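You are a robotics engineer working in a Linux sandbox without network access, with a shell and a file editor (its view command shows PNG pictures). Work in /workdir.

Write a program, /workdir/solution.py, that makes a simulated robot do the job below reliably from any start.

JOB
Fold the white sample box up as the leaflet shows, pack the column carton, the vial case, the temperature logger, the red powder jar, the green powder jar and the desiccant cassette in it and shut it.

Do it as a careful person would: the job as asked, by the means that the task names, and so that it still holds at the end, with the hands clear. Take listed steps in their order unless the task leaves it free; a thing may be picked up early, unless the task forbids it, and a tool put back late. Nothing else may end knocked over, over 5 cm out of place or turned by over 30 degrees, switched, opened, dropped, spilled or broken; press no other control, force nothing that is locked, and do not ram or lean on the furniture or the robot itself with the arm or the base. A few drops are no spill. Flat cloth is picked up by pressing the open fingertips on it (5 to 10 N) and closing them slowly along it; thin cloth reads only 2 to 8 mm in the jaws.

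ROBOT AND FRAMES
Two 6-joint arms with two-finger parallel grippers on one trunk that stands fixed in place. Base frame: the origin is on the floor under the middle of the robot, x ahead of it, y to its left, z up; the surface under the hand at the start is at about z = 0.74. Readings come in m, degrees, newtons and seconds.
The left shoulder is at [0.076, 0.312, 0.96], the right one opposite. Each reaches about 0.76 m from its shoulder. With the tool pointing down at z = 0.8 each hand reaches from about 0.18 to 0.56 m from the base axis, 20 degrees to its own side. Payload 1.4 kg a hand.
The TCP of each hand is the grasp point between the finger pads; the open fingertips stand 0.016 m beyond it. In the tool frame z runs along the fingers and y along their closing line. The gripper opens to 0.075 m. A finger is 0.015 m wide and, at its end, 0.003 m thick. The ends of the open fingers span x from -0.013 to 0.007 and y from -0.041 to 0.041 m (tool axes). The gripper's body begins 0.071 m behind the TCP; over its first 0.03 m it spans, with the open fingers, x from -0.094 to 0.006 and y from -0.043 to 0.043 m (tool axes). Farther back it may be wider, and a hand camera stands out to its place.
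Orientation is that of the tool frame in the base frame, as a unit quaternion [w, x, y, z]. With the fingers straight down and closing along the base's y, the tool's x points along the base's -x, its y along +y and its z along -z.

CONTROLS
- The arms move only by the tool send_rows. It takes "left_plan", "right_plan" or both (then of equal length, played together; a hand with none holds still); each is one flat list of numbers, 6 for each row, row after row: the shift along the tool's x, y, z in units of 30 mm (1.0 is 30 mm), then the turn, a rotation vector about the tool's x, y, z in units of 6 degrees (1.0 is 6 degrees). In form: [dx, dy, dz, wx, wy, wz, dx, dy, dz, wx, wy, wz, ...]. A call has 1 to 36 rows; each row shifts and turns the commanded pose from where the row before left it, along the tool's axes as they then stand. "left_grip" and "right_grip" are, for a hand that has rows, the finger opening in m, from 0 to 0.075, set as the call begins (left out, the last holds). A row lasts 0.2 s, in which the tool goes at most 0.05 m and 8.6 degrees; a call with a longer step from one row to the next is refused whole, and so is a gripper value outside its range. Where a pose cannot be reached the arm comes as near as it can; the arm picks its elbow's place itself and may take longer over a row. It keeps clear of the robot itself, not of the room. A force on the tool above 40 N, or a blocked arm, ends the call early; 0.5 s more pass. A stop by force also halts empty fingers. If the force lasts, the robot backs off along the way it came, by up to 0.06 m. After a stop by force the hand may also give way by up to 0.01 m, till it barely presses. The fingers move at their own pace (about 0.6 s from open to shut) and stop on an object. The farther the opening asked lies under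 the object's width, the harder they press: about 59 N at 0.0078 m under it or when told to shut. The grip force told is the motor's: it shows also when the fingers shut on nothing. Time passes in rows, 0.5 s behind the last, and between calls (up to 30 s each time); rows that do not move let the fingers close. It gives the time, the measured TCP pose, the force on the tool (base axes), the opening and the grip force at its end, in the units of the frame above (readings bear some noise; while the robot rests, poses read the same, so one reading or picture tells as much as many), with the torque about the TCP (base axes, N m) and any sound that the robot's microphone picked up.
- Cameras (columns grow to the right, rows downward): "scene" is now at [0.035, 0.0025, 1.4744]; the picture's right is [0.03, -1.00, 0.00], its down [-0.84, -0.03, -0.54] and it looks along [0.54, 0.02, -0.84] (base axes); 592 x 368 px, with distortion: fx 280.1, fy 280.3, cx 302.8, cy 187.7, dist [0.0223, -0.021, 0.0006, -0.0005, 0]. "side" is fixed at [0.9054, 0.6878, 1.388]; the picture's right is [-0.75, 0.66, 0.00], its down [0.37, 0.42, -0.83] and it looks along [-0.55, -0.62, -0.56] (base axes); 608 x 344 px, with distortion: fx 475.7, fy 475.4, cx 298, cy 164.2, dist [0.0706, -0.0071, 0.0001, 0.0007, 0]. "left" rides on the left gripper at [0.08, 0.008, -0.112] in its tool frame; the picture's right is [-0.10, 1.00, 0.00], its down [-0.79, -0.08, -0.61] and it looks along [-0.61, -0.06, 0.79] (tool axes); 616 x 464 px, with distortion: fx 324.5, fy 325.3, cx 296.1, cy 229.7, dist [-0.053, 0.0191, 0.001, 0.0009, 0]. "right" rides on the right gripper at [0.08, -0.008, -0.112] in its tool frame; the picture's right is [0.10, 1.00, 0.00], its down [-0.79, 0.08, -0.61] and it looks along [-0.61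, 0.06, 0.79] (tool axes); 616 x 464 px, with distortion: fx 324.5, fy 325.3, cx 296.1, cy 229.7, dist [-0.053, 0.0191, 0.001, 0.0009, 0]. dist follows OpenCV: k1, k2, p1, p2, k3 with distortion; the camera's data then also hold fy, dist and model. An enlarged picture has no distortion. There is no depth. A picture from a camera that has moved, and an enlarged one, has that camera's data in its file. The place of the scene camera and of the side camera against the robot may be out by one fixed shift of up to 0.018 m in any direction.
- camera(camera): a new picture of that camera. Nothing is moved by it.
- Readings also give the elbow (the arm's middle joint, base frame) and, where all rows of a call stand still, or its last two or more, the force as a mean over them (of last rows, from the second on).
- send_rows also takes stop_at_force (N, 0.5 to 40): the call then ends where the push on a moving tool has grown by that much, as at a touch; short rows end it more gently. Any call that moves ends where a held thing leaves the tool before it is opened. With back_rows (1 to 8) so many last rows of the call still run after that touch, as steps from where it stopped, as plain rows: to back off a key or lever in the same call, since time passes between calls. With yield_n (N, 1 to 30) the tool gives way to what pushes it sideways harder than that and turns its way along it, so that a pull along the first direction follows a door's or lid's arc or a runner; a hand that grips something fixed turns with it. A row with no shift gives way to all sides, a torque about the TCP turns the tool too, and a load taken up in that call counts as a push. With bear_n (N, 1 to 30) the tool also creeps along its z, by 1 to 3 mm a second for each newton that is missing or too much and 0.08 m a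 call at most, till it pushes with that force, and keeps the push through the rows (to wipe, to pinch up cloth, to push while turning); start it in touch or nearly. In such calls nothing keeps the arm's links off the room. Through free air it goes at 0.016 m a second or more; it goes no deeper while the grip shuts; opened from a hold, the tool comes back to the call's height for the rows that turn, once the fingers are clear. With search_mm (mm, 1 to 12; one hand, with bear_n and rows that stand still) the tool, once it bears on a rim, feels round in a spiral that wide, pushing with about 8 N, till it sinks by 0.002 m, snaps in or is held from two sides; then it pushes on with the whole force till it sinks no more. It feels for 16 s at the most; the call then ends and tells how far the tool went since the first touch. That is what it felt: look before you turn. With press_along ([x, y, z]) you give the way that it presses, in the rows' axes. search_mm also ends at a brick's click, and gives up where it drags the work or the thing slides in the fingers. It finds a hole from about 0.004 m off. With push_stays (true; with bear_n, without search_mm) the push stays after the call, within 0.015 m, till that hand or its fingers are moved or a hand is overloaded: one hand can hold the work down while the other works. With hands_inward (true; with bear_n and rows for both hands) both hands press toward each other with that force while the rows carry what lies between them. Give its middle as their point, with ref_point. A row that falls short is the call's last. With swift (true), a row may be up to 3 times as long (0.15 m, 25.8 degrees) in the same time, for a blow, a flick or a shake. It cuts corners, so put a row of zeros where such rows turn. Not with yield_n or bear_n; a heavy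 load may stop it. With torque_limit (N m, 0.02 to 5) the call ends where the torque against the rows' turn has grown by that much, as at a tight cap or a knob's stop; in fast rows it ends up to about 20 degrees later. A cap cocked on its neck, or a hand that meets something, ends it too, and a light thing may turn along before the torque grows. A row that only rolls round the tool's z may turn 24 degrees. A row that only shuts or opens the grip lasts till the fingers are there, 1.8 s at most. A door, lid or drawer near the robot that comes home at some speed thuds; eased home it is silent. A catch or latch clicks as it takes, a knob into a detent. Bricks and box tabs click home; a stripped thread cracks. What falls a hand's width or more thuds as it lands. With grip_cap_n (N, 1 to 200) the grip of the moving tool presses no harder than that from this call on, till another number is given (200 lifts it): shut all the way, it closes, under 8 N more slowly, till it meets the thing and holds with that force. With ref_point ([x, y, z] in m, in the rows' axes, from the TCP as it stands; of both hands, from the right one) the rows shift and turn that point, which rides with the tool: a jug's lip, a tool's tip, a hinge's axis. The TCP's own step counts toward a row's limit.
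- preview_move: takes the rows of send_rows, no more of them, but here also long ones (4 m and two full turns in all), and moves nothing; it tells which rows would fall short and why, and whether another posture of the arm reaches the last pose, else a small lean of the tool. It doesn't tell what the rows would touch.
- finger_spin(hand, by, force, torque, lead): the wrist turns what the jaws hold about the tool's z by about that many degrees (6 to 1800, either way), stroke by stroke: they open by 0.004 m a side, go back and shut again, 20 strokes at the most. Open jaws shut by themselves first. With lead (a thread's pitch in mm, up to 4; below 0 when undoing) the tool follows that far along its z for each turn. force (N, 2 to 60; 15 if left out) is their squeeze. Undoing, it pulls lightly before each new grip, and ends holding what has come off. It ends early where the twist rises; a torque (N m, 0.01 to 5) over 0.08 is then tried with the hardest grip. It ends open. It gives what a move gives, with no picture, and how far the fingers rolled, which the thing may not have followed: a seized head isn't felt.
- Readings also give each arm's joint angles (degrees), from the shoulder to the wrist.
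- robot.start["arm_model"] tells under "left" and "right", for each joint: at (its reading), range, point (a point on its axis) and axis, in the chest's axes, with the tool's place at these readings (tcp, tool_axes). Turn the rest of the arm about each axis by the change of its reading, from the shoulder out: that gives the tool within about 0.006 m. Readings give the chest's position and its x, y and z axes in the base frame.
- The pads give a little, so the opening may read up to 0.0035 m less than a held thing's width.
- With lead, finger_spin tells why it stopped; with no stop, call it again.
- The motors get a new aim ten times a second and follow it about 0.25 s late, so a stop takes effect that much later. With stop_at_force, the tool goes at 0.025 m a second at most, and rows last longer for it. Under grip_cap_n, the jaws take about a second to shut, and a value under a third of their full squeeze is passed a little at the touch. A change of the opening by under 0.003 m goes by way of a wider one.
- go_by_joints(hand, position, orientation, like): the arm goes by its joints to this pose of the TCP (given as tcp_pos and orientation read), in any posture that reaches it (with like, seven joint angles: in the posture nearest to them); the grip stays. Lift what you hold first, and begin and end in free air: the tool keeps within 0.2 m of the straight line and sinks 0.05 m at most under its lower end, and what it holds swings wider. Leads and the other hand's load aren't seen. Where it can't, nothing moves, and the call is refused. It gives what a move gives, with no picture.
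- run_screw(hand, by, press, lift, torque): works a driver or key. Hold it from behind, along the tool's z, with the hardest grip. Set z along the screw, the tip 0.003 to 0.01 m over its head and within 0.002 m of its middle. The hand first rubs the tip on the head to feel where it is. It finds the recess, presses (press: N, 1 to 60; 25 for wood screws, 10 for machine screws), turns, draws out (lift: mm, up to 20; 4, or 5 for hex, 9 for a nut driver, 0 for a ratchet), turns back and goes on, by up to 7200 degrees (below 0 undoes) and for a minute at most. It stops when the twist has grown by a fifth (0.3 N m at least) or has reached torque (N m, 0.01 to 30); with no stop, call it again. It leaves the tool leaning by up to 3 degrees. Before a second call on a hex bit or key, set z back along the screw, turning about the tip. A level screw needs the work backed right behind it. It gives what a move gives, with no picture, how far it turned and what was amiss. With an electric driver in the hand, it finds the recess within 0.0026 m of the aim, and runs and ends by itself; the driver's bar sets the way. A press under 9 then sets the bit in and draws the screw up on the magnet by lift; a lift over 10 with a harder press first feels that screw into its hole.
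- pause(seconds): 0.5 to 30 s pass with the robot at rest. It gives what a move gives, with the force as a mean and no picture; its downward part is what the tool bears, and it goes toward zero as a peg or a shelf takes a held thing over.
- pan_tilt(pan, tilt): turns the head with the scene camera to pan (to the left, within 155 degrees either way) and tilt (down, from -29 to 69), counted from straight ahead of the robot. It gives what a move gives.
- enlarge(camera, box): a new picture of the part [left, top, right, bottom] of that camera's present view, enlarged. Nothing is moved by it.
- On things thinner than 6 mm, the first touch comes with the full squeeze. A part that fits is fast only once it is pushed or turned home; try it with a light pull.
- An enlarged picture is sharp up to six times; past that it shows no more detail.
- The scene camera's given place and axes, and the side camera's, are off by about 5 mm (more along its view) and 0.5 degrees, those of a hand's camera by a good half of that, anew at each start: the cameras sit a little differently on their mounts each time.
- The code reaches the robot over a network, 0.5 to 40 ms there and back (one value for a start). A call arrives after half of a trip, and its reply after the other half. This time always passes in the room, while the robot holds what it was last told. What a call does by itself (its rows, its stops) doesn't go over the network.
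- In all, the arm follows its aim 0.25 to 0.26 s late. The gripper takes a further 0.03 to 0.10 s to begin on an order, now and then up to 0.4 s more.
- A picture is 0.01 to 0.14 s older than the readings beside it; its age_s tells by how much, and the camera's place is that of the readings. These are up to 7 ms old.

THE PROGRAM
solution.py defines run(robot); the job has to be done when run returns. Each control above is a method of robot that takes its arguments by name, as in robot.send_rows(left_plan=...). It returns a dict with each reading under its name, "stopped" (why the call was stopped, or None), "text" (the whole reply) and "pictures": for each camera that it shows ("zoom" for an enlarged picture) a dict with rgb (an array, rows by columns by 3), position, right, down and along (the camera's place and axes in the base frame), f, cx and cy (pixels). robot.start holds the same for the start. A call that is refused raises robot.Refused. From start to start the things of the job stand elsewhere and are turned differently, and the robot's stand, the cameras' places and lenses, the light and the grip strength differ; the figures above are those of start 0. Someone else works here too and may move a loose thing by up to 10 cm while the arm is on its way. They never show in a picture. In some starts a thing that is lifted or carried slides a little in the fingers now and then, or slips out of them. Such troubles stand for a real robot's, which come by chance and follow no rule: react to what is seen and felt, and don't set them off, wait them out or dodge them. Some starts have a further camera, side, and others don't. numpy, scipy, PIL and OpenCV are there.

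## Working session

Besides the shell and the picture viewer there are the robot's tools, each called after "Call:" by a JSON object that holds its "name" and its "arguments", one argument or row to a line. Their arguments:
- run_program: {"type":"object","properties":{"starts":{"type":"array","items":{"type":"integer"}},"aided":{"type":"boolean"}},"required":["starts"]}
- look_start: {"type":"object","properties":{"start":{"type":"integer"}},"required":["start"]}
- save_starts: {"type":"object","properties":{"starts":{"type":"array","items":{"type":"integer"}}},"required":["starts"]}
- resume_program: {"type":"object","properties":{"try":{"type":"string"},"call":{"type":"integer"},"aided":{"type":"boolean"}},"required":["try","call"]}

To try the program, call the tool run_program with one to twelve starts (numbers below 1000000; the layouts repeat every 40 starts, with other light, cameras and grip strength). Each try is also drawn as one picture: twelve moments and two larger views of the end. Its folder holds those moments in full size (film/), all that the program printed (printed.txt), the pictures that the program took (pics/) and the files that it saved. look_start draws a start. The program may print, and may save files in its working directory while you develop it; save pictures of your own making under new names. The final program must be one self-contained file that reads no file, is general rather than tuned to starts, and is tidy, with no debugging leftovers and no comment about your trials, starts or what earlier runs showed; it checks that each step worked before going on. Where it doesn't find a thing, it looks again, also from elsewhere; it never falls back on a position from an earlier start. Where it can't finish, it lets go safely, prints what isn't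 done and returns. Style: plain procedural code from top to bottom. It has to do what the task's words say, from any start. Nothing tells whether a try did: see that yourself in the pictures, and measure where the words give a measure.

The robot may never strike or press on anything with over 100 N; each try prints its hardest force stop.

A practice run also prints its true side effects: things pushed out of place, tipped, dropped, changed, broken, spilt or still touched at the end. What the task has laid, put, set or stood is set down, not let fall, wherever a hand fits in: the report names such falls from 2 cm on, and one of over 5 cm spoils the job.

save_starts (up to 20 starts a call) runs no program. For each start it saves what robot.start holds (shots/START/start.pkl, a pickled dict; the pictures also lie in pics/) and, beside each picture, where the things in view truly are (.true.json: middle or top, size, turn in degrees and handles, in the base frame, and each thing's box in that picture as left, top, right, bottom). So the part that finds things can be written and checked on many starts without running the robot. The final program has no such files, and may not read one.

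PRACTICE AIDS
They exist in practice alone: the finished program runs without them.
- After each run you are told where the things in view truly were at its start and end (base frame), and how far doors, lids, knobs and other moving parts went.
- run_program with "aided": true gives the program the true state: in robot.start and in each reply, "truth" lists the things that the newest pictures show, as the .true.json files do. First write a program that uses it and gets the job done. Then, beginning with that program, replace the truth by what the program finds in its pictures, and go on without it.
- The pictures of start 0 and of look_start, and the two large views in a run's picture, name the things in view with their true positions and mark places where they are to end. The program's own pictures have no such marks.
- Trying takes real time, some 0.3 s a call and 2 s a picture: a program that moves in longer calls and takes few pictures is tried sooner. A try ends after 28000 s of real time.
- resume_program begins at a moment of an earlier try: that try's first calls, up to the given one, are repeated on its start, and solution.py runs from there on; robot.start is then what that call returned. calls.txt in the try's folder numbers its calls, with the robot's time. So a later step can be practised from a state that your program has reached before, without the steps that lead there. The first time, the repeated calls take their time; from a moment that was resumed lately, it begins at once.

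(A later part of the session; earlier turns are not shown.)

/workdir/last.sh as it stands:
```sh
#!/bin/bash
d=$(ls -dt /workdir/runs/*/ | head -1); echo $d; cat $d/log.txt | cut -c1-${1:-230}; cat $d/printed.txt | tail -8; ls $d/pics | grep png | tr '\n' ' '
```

Call:
{"name": "resume_program", "arguments": {
  "try": "045_start17",
  "call": 155,
  "aided": true
}}

```text
start 17: the program ran to its end; ended at 586 s after 153 calls; force stops 0; side effects: none; picture: runs/048_start17/film.png
truly, at the start (base frame, m): white sample box middle [0.433, -0.177, 0.741], turned 175.0 degrees; column carton middle [0.537, 0.143, 0.754], turned -93.0 degrees; white sample box inside top [0.433, -0.178, 0.743], turned 175.0 degrees; vial case middle [0.471, 0.191, 0.754], turned -102.0 degrees; temperature logger middle [0.462, 0.098, 0.752], turned -16.0 degrees; red powder jar middle [0.4, 0.206, 0.754], turned -96.0 degrees; green powder jar middle [0.39, 0.107, 0.754], turned -96.0 degrees; desiccant cassette middle [0.338, 0.162, 0.753], turned -101.0 degrees; steel sample tray middle [0.437, 0.152, 0.746], turned -96.0 degrees; white sample box right front ear middle [0.317, -0.054, 0.741], turned to -0.0 degrees (shut 90.0, open 0.0); white sample box right side middle [0.307, -0.166, 0.741], turned to 0.0 degrees (shut 90.0, open 0.0); white sample box inner wall middle [0.446, -0.012, 0.741], turned to -0.0 degrees (shut 90.0, open 0.0); white sample box wall top middle [0.444, -0.039, 0.741], turned to -0.0 degrees (shut 90.0, open 0.0); white sample box front wall middle [0.442, -0.066, 0.741], turned to -0.0 degrees (shut 90.0, open 0.0); white sample box right back ear middle [0.299, -0.276, 0.741], turned to 0.0 degrees (shut 90.0,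 open 0.0); white sample box back wall middle [0.424, -0.287, 0.741], turned to -0.0 degrees (shut 90.0, open 0.0)
truly, at the end (base frame, m): white sample box middle [0.392, -0.208, 0.741], turned -179.0 degrees; column carton middle [0.537, 0.143, 0.754], turned -93.0 degrees; white sample box inside top [0.392, -0.21, 0.743], turned -179.0 degrees; vial case middle [0.471, 0.191, 0.754], turned -102.0 degrees; temperature logger middle [0.462, 0.098, 0.752], turned -16.0 degrees; red powder jar middle [0.4, 0.206, 0.754], turned -96.0 degrees; green powder jar middle [0.39, 0.107, 0.754], turned -96.0 degrees; desiccant cassette middle [0.338, 0.162, 0.753], turned -101.0 degrees; white sample box inner wall middle [0.39, -0.102, 0.804], turned to 70.4 degrees (shut 90.0, open 0.0); white sample box left back ear middle [0.473, -0.299, 0.769], turned to 70.4 degrees (shut 90.0, open 0.0); white sample box left side middle [0.497, -0.207, 0.765], turned to 82.0 degrees (shut 90.0, open 0.0); white sample box right back ear middle [0.315, -0.299, 0.768], turned to 75.7 degrees (shut 90.0, open 0.0); white sample box back wall middle [0.393, -0.319, 0.742], turned to 0.1 degrees (shut 90.0, open 0.0); white sample box right side middle [0.288, -0.209, 0.766], turned to 83.9 degrees (shut 90.0, open 0.0); white sample box wall top middle [0.39, -0.09, 0.782], turned to 3.6 degrees (shut 90.0, open 0.0); white sample box front wall middle [0.39, -0.107, 0.761], turned to 52.1 degrees (shut 90.0, open 0.0)
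truly, parts that move: white sample box right front ear turns from 90 (shut) to 0 (open) degrees: -0 at the start, -6.9 to 131.7 on the way, 88.5 at the end; white sample box right side turns from 90 (shut) to 0 (open) degrees: 0 at the start, 0 to 86.4 on the way, 83.9 at the end; white sample box inner wall turns from 90 (shut) to 0 (open) degrees: -0 at the start, -0.3 to 141 on the way, 70.4 at the end; white sample box wall top turns from 90 (shut) to 0 (open) degrees: -0 at the start, -0.1 to 14.2 on the way, 3.6 at the end; white sample box front wall turns from 90 (shut) to 0 (open) degrees: -0 at the start, -0.3 to 92.4 on the way, 52.1 at the end; white sample box right back ear turns from 90 (shut) to 0 (open) degrees: 0 at the start, -6.6 to 133.5 on the way, 75.7 at the end; white sample box back wall turns from 90 (shut) to 0 (open) degrees: -0 at the start, -0.1 to 0.3 on the way, 0.1 at the end; white sample box left side turns from 90 (shut) to 0 (open) degrees: 75.1 at the start, 71 to 139.6 on the way, 82 at the end
```

```bash
cd /workdir; ./last.sh 150
```

```text
/workdir/runs/048_start17/
   look #155 t286 nS=84 fS=75 nFE~-6 nBE~-7 box [ 368. -221.    1.]
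#155 -- far wall d19 o75 r-4 N-0 f1 g0 lag2  b-0
#159 draw d57 o57 r30 N15 f12 g0 lag92 fS=111 b-0
#160 draw d56 o40 r30 N14 f19 g1 lag93 fS=135 b-0
#161 draw d52 o31 r31 N10 f11 g3 lag74 fS=140 fFE=-12 fBE=-12 b-4
#162 flat d50 o31 r23 N12 f16 g4 lag96 fS=139 fFE=-10 fBE=-10 b-4
#163 open d48 o74 r24 N8 f11 g0 lag52 fS=82 b-4
   look #164 t311 nS=84 fS=82 nFE~-6 nBE~-7 box [ 364. -222.    2.]
CHECKPOINT walls call 164 t 311.2 nS=84 fS=82 nFE~-6 nBE~-7 box [ 364. -222.    2.]
   look #173 t328 nS=84 fS=82 nFE=-6 nBE=-6 box [ 386. -197.    2.]
   look #181 t348 nS=84 fS=82 nFE=76 nBE=-6 box [ 384. -199.    0.]
   look #189 t371 nS=84 fS=82 nFE=76 nBE=77 box [ 382. -198.    0.]
   look #197 t392 nS=84 fS=81 nFE~76 nBE=77 fBE=71 box [ 382. -195.   -1.]
   look #205 t412 nS=84 fS=80 nFE=75 fFE=71 nBE~77 fBE=71 box [ 387. -195.    0.]
CHECKPOINT ears call 205 t 411.9 nS=84 fS=80 nFE=75 fFE=71 nBE~77 fBE=71 box [ 387. -195.    0.]
#205 -- inner wall d65 o25 r1 N-2 f1 g0 lag9  b-1
   look #215 t429 nS=84 fS=80 nFE=75 fFE=71 nBE~77 fBE~71 T=2 I=8 box [ 388. -198.    0.]
#215 -- inner wall d8 o75 r0 N2 f3 g0 lag4  b-1
   look #224 t445 nS=84 fS=80 nFE=75 fFE=71 nBE~77 fBE~71 T=2 I=16 box [ 389. -202.    0.]
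#224 -- inner wall d5 o75 r-0 N1 f3 g0 lag3  b-1
   look #234 t461 nS=84 fS=80 nFE=75 fFE=71 nBE~77 fBE~71 T=2 I=30 box [ 390. -205.    0.]
#234 -- inner wall d17 o75 r0 N2 f2 g0 lag4  b-1
   look #242 t475 nS=84 fS=80 nFE=76 fFE=71 nBE~77 fBE~71 T=3 I=70 box [ 389. -202.    0.]
#242 -- front wall d-28 o75 r0 N-1 f2 g0 lag2  b-1
   look #251 t492 nS=83 fS=80 nFE=76 fFE=71 nBE=76 fBE~71 F=13 T=4 I=70 box [ 390. -205.    0.]
#251 -- front wall d-2 o75 r-0 N-0 f2 g0 lag2  b-1
   look #260 t508 nS=80 fS=76 nFE=76 fFE=71 nBE=76 fBE~71 F=22 T=4 I=70 box [ 390. -204.    0.]
#260 -- front wall d1 o75 r-0 N-1 f3 g0 lag2  b-1
   look #270 t525 nS=77 fS=73 nFE=76 fFE=71 nBE=76 fBE~71 F=40 T=4 I=70 box [ 392. -208.    1.]
CHECKPOINT front call 270 t 525.1 nS=77 fS=73 nFE=76 fFE=71 nBE=76 fBE~71 F=40 T=4 I=70 box [ 392. -208.    1.]
#277 goal 120,27 at 114,38 roll47 F [-0. -3. -0.] o0 g29 F=55 T=4 I=70 fS=73 nFE=78 fFE=76 [ 0. -1. -0.]
#278 goal 112,34 at 112,36 roll46 F [-1. -4. -2.] o0 g30 F=55 T=4 I=70 fS=73 nFE=78 fFE=76 [ 0. -1. -0.]
#279 goal 104,39 at 106,37 roll44 F [-1. -4. -1.] o0 g30 F=63 T=4 I=70 fS=73 nFE=81 fFE=79 [ 0. -1. -0.]
#280 goal 97,41 at 101,39 roll44 F [-1. -4. -1.] o0 g30 F=71 T=4 I=70 fS=73 nFE=84 fFE=83 [ 0. -1. -0.]
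#281 goal 92,42 at 95,40 roll44 F [-1. -5. -0.] o0 g30 F=80 T=4 I=70 fS=73 nFE=86 fFE=86 [ 0. -1. -0.]
   look #283 t551 nS~77 fS=73 nFE=76 fFE~86 nBE=76 fBE=70 F=43 T=4 I=70 box [ 392. -208.    1.]
CHECKPOINT raised call 283 t 550.6 nS~77 fS=73 nFE=76 fFE~86 nBE=76 fBE=70 F=43 T=4 I=70 box [ 392. -208.    1.]
lean 20
#287 goal 105,71 at 103,76 roll23 F [-0. -2. -3.] o46 g0 F=47 T=4 I=76 fS=73 nFE=76 [ 0. -1. -0.]
#288 goal 92,69 at 92,70 roll20 F [-1. -1. -3.] o46 g0 F=48 T=5 I=90 fS=73 nFE=76 fFE=72 [ 0. -1. -0.]
#289 goal 80,66 at 80,67 roll18 F [-1. -2. -3.] o46 g0 F=57 T=6 I=94 fS=72 nFE=79 fFE=82 [ 0. -1. -0.]
#290 goal 69,62 at 68,65 roll17 F [-1. -2. -5.] o46 g0 F=69 T=6 I=93 fS=72 nFE=88 fFE=98 [ 0. -1. -0.]
#292 goal 61,57 at 56,61 roll16 F [-2. -1. -7.] o44 g0 F=79 T=6 I=92 fS=76 nFE=102 fFE=113 [ 0. -1. -0.]
#294 goal 60,49 at 58,55 roll15 F [ -1.  -0. -13.] o34 g7 F=86 T=5 I=93 fS=80 nFE=110 fFE=121 [ 0. -1. -0.]
#296 goal 62,41 at 57,52 roll15 F [ -1.  -1. -16.] o31 g9 F=92 T=4 I=94 fS=85 nFE=118 fFE=130 [ 0. -1. -0.]
#298 goal 66,33 at 56,52 roll15 F [  0.  -2. -18.] o30 g22 F=92 T=2 I=96 fS=86 nFE=118 fFE=130 [ 0. -1. -0.]
#300 goal 72,27 at 56,53 roll10 F [  1.  -2. -17.] o29 g23 F=92 T=1 I=98 fS=86 nFE=117 fFE=129 [ 0. -1. -0.]
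#302 goal 78,22 at 57,53 roll4 F [  1.  -1. -15.] o28 g25 F=92 T=2 I=97 fS=87 nFE=117 fFE=130 [ 0. -1. -0.]
#303 goal 0,0 at 65,52 roll3 F [  1.  -1. -16.] o21 g52 F=92 T=1 I=104 fS=92 nFE=116 fFE=130 [ 0. -1. -0.]
CHECKPOINT pinched call 303 t 579.8 nS~77 fS=92 nFE=116 fFE=130 nBE~76 fBE=70 F=92 T=1 I=104 box [ 392. -208.    1.]
#305 goal 0,0 at 55,52 roll3 F [-1.  0.  2.] o45 g0 F=82 T=8 I=104 fS=84 nFE=88 fFE=88 [ 0. -1. -0.]
   look #307 t586 nS=84 fS=82 nFE~88 fFE~88 nBE=76 fBE=70 F=52 T=4 I=70 box [ 392. -208.    1.]
CHECKPOINT released call 307 t 586.0 nS=84 fS=82 nFE~88 fFE~88 nBE=76 fBE=70 F=52 T=4 I=70 box [ 392. -208.    1.]
357_zoom.png 361_zoom.png 
```

```bash
cd /workdir && ls && wc -l src/*.py dev.py
```

```text
__pycache__
a10.py
a11.py
a2.py
a3.py
a4.py
a5.py
a6.py
a7.py
a8.py
a9.py
cr.py
dev.py
e1.py
e10.py
e11.py
e12.py
e13.py
e14.py
e15.py
e16.py
e17.py
e18.py
e19.py
e2.py
e20.py
e21.py
e22.py
e3.py
e4.py
e5.py
e6.py
e7.py
e8.py
e9.py
exp_base.py
flatfit.py
g.py
kin.py
last.sh
mk.sh
mont.py
mot.py
off.py
pics
runs
shots
solution.py
src
start0
t.py
tools.py
v
  112 src/a_core.py
  270 src/b_move.py
   87 src/c_cam.py
  194 src/d_blank.py
   51 src/e_box.py
  195 src/g_crease.py
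   63 src/h_ears.py
   52 src/i_front.py
  102 dev.py
 1126 total
```

```bash
cd /workdir && cat src/a_core.py src/b_move.py
```

```text
import cv2
import numpy as np
from scipy.ndimage import map_coordinates
from scipy.optimize import least_squares
from scipy.spatial.transform import Rotation

# ---------------------------------------------------------------- geometry
# Lengths are in mm and angles in degrees. A pose is a pair (position, rotation matrix).

X, Y, Z = np.eye(3)
DOWN = np.diag([-1.0, 1.0, -1.0])
TABLE = 740.0


def vec(*values):
    return np.array(values, float)


def norm(v):
    return float(np.linalg.norm(v))


def unit(v):
    return np.asarray(v, float) / np.linalg.norm(v)


def sin(deg):
    return np.sin(np.radians(deg))


def cos(deg):
    return np.cos(np.radians(deg))


def atan2(y, x):
    return np.degrees(np.arctan2(y, x))


def turn(rotvec):
    """Rotation matrix of a rotation vector in degrees."""
    return cv2.Rodrigues(np.radians(np.asarray(rotvec, float)))[0]


def rotvec(R):
    return np.degrees(Rotation.from_matrix(R).as_rotvec())


def blend(a, b, t):
    return a[0] + (b[0] - a[0]) * t, a[1] @ turn(rotvec(a[1].T @ b[1]) * t)


# ---------------------------------------------------------------- arm model

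HANDS = ('left', 'right')
MIRROR = {'left': -1, 'right': 1}
ARM_BASE = {'left': vec(60, 300, 960.1), 'right': vec(60, -300, 960.1)}
UPPER_ARM, FOREARM, FOREARM_BEND, WRIST = 264.0, 252.7, 13.75, 74.0
WRIST_TO_TCP = vec(44.5, 0, 166.4)
JOINT_RANGE = np.array([[-148, 173], [-88, 118], [2, 175], [-88, 88], [2, 178], [-118, 118]], float)
JOINT_GIVE = vec(0, 0.04, -0.04, 0.65, 0.35, 0)       # degrees per N m, not seen by the encoders
JOINT_STIFFNESS = vec(75, 75, 75, 11, 11, 11)          # N m per radian
JOINT_LAG = vec(0.15, 0.6, 0.45, 0.2, 0.35, 0.28)     # degrees that friction keeps a joint short of its aim


def chain(hand, q):
    """The tool's pose, and a point and the axis of each joint."""
    s = MIRROR[hand]
    R1 = turn(Z * s * q[0])
    shoulder = ARM_BASE[hand] + R1 @ X * 20
    elbow = shoulder + R1 @ vec(sin(q[1]), 0, cos(q[1])) * UPPER_ARM
    slope = q[1] + q[2] - FOREARM_BEND
    knuckle = elbow + R1 @ vec(sin(slope), 0, cos(slope)) * FOREARM
    R4 = R1 @ turn(Y * (q[1] + q[2] + q[3]))
    wrist = knuckle + R4 @ Z * WRIST
    R5 = R4 @ turn(X * s * (q[4] - 90))
    R = R5 @ turn(Z * s * q[5])
    points = np.array([ARM_BASE[hand], shoulder, elbow, knuckle, wrist, wrist])
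    axes = np.array([s * Z, R1 @ Y, R1 @ Y, R1 @ Y, s * R4 @ X, s * R5 @ Z])
    return (wrist + R @ WRIST_TO_TCP, R), points, axes


def forward(hand, q):
    return chain(hand, q)[0]


def inverse(hand, pose):
    """Joint angles for a pose, and the margin left to the joints' ends and to the full stretch."""
    p, R = pose
    s = MIRROR[hand]
    w = p - R @ WRIST_TO_TCP - ARM_BASE[hand]
    swing = atan2(w[1], w[0])
    M = turn(-Z * swing) @ R
    pitch = atan2(M[0, 2], M[2, 2]) % 360
    side = -np.degrees(np.arcsin(np.clip(M[1, 2], -1, 1)))
    N = (turn(Y * pitch) @ turn(X * side)).T @ M
    out = np.hypot(w[0], w[1]) - 20 - WRIST * sin(pitch)
    up = w[2] - WRIST * cos(pitch)
    span = np.hypot(out, up)
    bend = np.degrees(np.arccos(np.clip((span ** 2 - UPPER_ARM ** 2 - FOREARM ** 2) / (2 * UPPER_ARM * FOREARM), -1, 1)))
    q2 = atan2(out, up) - atan2(FOREARM * sin(bend), UPPER_ARM + FOREARM * cos(bend))
    q3 = bend + FOREARM_BEND
    q = vec(s * swing, q2, q3, pitch - q2 - q3, 90 + s * side, s * atan2(N[1, 0], N[0, 0]))
    return q, min(np.min(q - JOINT_RANGE[:, 0]), np.min(JOINT_RANGE[:, 1] - q), UPPER_ARM + FOREARM - span)


def sag(hand, q):
    """How far the arm's own weight bends each joint beyond its reading."""
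    (p, R), points, axes = chain(hand, q)
    masses = vec(0, 1.25, 0.85, 0.46, 0.35, 0.75)
    middles = np.vstack([(points[:4] + points[1:5]) / 2, points[4], points[4] + R @ vec(5, 0, 80)])
    torque = [np.cross(masses[j:] @ (middles[j:] - points[j]), -0.00981 * Z) @ axes[j] for j in range(6)]
    return JOINT_GIVE * torque


# ---------------------------------------------------------------- moving

class Trouble(Exception):
    """A step can't be done."""


TIP = vec(0, 0, 16)
PLATE = vec(-200, -450, 835), vec(164, 450, 880)      # the robot's base plate
state = {}      # what the program knows of the robot and of the box


def reading(hand):
    reply = state['reply']
    w, x, y, z = reply[hand + '_orientation']
    return np.array(reply[hand + '_tcp_pos']) * 1000, Rotation.from_quat([x, y, z, w]).as_matrix()


def to_true(hand, pose):
    q = inverse(hand, pose)[0]
    p, R = forward(hand, q + state['offsets'][hand] + sag(hand, q))
    return p + state['base_error'][hand], R


def to_read(hand, pose):
    q = inverse(hand, (pose[0] - state['base_error'][hand], pose[1]))[0] - state['offsets'][hand]
    return forward(hand, q - sag(hand, q))


def effort(hand):
    """The torque that each joint exerts beyond its friction."""
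    lag = inverse(hand, state['command'][hand])[0] - inverse(hand, reading(hand))[0]
    return np.radians(lag - np.clip(lag, -JOINT_LAG, JOINT_LAG)) * JOINT_STIFFNESS


def where(hand):
    """Where the tool truly is."""
    return to_true(hand, forward(hand, inverse(hand, reading(hand))[0] - JOINT_GIVE * effort(hand)))


def aim(hand):
    """Where the tool has been told to be."""
    return to_true(hand, state['command'][hand])


def opening(hand):
    return state['reply'][hand + '_opening'] * 1000


def force(hand):
    return np.array(state['reply'][hand + '_ft_force'])


def reachable(hand, poses, margin=3):
    return all(min(inverse(hand, pose)[1], inverse(hand, to_read(hand, pose))[1]) > margin for pose in poses)


def arm_spheres(hand, pose, width):
    """Spheres (x, y, z, radius) that cover a hand and its arm."""
    (p, R), joints, axes = chain(hand, inverse(hand, pose)[0])
    wide = max(width / 2 + 26, 46) - 25
    own = [(x, s * y, z, r) for s in (-1, 1) for x, y, z, r in ((-3, width / 2 + 2, 6, 12), (-20, width / 2 + 3, -35, 26), (-69, wide, -82, 27), (-18, wide, -82, 27))]
    own = np.array(own + [(-44.5, 0, -130, 45)])
    links = [a + (b - a) * t for a, b, count in zip(joints[1:4], joints[2:5], (5, 6, 2)) for t in np.arange(1, count + 1) / count]
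    links.append(joints[4] - axes[4] * MIRROR[hand] * 55)
    return np.vstack([np.column_stack([p + own[:, :3] @ R.T, own[:, 3]]), np.column_stack([links, np.full(len(links), 42)])])


def clearance(hand, pose, width, other=None):
    """The gap between an arm and the rest of the robot. `other` is the other hand's pose, if it is to be elsewhere."""
    own = arm_spheres(hand, pose, width)
    name = HANDS[1 - HANDS.index(hand)]
    theirs = arm_spheres(name, where(name) if other is None else other, opening(name))
    arms = np.linalg.norm(own[:, None, :3] - theirs[:, :3], axis=2) - own[:, None, 3] - theirs[:, 3]
    plate = np.linalg.norm(own[:, :3] - np.clip(own[:, :3], *PLATE), axis=1) - own[:, 3]
    return min(arms.min(), plate.min())


def room(hand, poses, width=75, other=None):
    """The least margin along some poses: to the joints' ends, to the full stretch and to the robot itself."""
    return min(min(inverse(hand, pose)[1], inverse(hand, to_read(hand, pose))[1], clearance(hand, pose, width, other)) for pose in poses)


def first_fit(options, margin, enough=15):
    """The first option whose margin is enough, or else the one with the most."""
    best = None
    for option in options:
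        value = margin(option)
        if best is None or value > best[0]:
            best = value, option
        if value >= enough:
            break
    return best[1]


def send(plans, grips=None, batch=36, **options):
    """Play lists of poses (as the motors read them), one list for each hand. False if the move was cut short."""
    count = max(len(plan) for plan in plans.values())
    for first in range(0, count, batch):
        args = {hand + '_grip': float(np.clip(width, 0, 75)) / 1000 for hand, width in (grips or {}).items() if width is not None}
        for hand, plan in plans.items():
            rows = []
            for i in range(first, min(first + batch, count)):
                (p0, R0), (p1, R1) = state['command'][hand], plan[min(i, len(plan) - 1)]
                rows += list(R0.T @ (p1 - p0) / 30) + list(rotvec(R0.T @ R1) / 6)
                state['command'][hand] = p1, R1
            args[hand + '_plan'] = [float(value) for value in rows]
        reply = state['reply'] = state['robot'].send_rows(**args, **options)
        if reply['stopped'] or 'out of reach' in reply['text']:
            for hand in plans:
                state['command'][hand] = reading(hand)
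                state['push'][hand] = np.zeros(6)
                state['lost'][hand] = True
            return False
    return True


def plan(hand, poses, step=40, swivel=7.5, start=None):
    """Cut a way through true poses into rows of at most `step` mm and `swivel` degrees."""
    rows, last = [], start or aim(hand)
    for pose in poses:
        count = max(1, int(np.ceil(max(norm(pose[0] - last[0]) / step, norm(rotvec(last[1].T @ pose[1])) / swivel) - 1e-6)))
        rows += [to_read(hand, blend(last, pose, (i + 1) / count)) for i in range(count)]
        last = pose
    return rows


def move(hand, *poses, step=40, swivel=7.5, grip=None, rest=0, **options):
    rows = plan(hand, poses, step, swivel)
    return send({hand: rows + rows[-1:] * rest}, {hand: grip}, **options)


def shift(hand, by, **options):
    p, R = aim(hand)
    return move(hand, (p + by, R), **options)


def set_grip(hand, width, rows=3, **options):
    return send({hand: [state['command'][hand]] * rows}, {hand: width}, **options)


def regain(hand):
    """After a move that was cut short, give the arm an absolute aim again."""
    if state['lost'][hand]:
        reply = state['reply']
        state['command'][hand] = reading(hand)
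        try:
            state['reply'] = state['robot'].go_by_joints(hand=hand, position=reply[hand + '_tcp_pos'],
                                                         orientation=reply[hand + '_orientation'], like=reply[hand + '_joint angles'])
            state['lost'][hand] = False
        except state['robot'].Refused:
            pass


def by_joints(hand, pose):
    """Poses on the way to a pose, evenly spaced in the joints."""
    q0, q1 = inverse(hand, aim(hand))[0], inverse(hand, pose)[0]
    return [forward(hand, q0 + (q1 - q0) * t) for t in (0.25, 0.5, 0.75)] + [pose]


def swing(hand, pose, **options):
    regain(hand)
    return move(hand, *by_joints(hand, pose), **options)


def arrive(hand, *poses, step=40, swivel=7.5, grip=None, within=1.2, tries=3):
    """Move through free air and end exactly at the last pose, leading each joint by its friction."""
    rows = plan(hand, poses, step, swivel)
    goal = inverse(hand, rows[-1])[0]
    now = inverse(hand, reading(hand))[0]
    lead = np.zeros(6)
    for row in rows:
        q = inverse(hand, row)[0]
        lead = np.where(np.abs(q - now) > 0.15, np.sign(q - now) * JOINT_LAG, lead)
        now = np.where(np.abs(q - now) > 0.15, q, now)
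    if not send({hand: rows + [forward(hand, goal + lead)] * 2}, {hand: grip}):
        return False
    for _ in range(tries):
        p, R = where(hand)
        if norm(p - poses[-1][0]) < within and norm(rotvec(R.T @ poses[-1][1])) < within / 2:
            break
        miss = goal - inverse(hand, reading(hand))[0]
        lead = np.where(np.abs(miss) < 0.1, lead, np.where(miss * lead > 0, lead + miss * 0.8, np.sign(miss) * JOINT_LAG * 0.7))
        if not send({hand: [forward(hand, goal + lead)] * 2}):
            return False
    return True


def wrench(R, push, point=TIP, torque=(0, 0, 0)):
    """A push (N) at a point of the tool, as a force and a torque (N m) about the TCP."""
    return np.concatenate([push, np.cross(R @ point / 1000, push) + torque])


def loaded(hand, pose, load):
    """The aim that makes the soft arm, held up at this pose, exert a wrench."""
    q = inverse(hand, pose)[0]
    (p, R), points, axes = chain(hand, q)
    torque = np.sum(axes * (np.cross((p - points) / 1000, load[:3]) + load[3:]), 1)
    return forward(hand, q + np.degrees(torque / JOINT_STIFFNESS) + JOINT_GIVE * torque)


def glide_rows(hand, poses, pushes=None, step=4, swivel=4):
    """Rows that follow poses closely and push on the way as given; each joint is led by its friction."""
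    pushes = np.atleast_2d(np.zeros(3) if pushes is None else np.asarray(pushes, float))
    pushes = [push if len(push) == 6 else wrench(pose[1], push) for pose, push in zip(poses, np.broadcast_to(pushes, (len(poses), pushes.shape[1])))]
    last, before, rows = where(hand), state['push'][hand], []
    lead = np.clip(inverse(hand, state['command'][hand])[0] - inverse(hand, reading(hand))[0], -JOINT_LAG, JOINT_LAG) * (norm(before) == 0)
    q = inverse(hand, last)[0]
    for pose, push in zip(poses, pushes):
        need = max(norm(pose[0] - last[0]) / step, norm(rotvec(last[1].T @ pose[1])) / swivel, norm(push - before) / 4)
        count = max(1, int(np.ceil(need - 1e-6)))
        for i in range(1, count + 1):
            here = blend(last, pose, i / count)
            change = inverse(hand, here)[0] - q
            q = q + change
            lead = np.clip(lead + 4 * change, -JOINT_LAG, JOINT_LAG)
            bearing = loaded(hand, here, before + (push - before) * i / count)
            rows.append(forward(hand, inverse(hand, bearing)[0] + lead))
        last, before = pose, push
    state['push'][hand] = np.array(before)
    return plan(hand, rows, step=max(step, 20) + 10)


def glide(hand, poses, pushes=None, step=4, swivel=4, grip=None, rest=1, **options):
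    rows = glide_rows(hand, poses, pushes, step, swivel)
    return send({hand: rows + rows[-1:] * rest}, {hand: grip}, **options)


def steer(hand, pose, load, extra, within=5, tries=3, most=70, **options):
    """Go to a pose against a load that is only roughly known. `extra` gathers what the joints' aims must be led by besides."""
    goal = inverse(hand, pose)[0]
    for _ in range(tries):
        rows = plan(hand, [forward(hand, inverse(hand, loaded(hand, pose, load))[0] + extra)], step=8, swivel=3)
        state['push'][hand] = np.array(load)
        if not send({hand: rows + rows[-1:]}, {hand: options.pop('grip', None)}, **options):
            return False
        now = where(hand)
        extra += 0.6 * (goal - inverse(hand, now)[0])
        extra *= min(1, most / max(norm(forward(hand, goal + extra)[0] - pose[0]), 1))
        if norm(now[0] - pose[0]) < within:
            break
    return True


def park_pose(hand):
    return vec(130, -540 * MIRROR[hand], 1000), turn(-Z * 60 * MIRROR[hand]) @ DOWN


def park(*hands):
    """Swing hands out of the scene camera's view."""
    for hand in hands:
        regain(hand)
    send({hand: plan(hand, by_joints(hand, park_pose(hand))) for hand in hands})


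def begin(robot):
    start = robot.start
    state.update(robot=robot, reply=start, offsets={}, base_error={}, mount={}, mount_error={}, command={}, push={}, lost={})
    for hand in HANDS:
        state['command'][hand] = p, _ = reading(hand)
        state['lost'][hand] = False
        state['push'][hand] = np.zeros(6)
        state['offsets'][hand] = np.zeros(6)
        state['base_error'][hand] = np.zeros(3)
        state['mount_error'][hand] = np.zeros(6)
        R = Rotation.from_matrix(np.array(start['arm_model'][hand]['tool_axes']).T).as_matrix()
        at, axes = given_pose(start['pictures'][hand])
        state['mount'][hand] = R.T @ (at - p), R.T @ axes
    state['scene_error'] = np.zeros(6)
```

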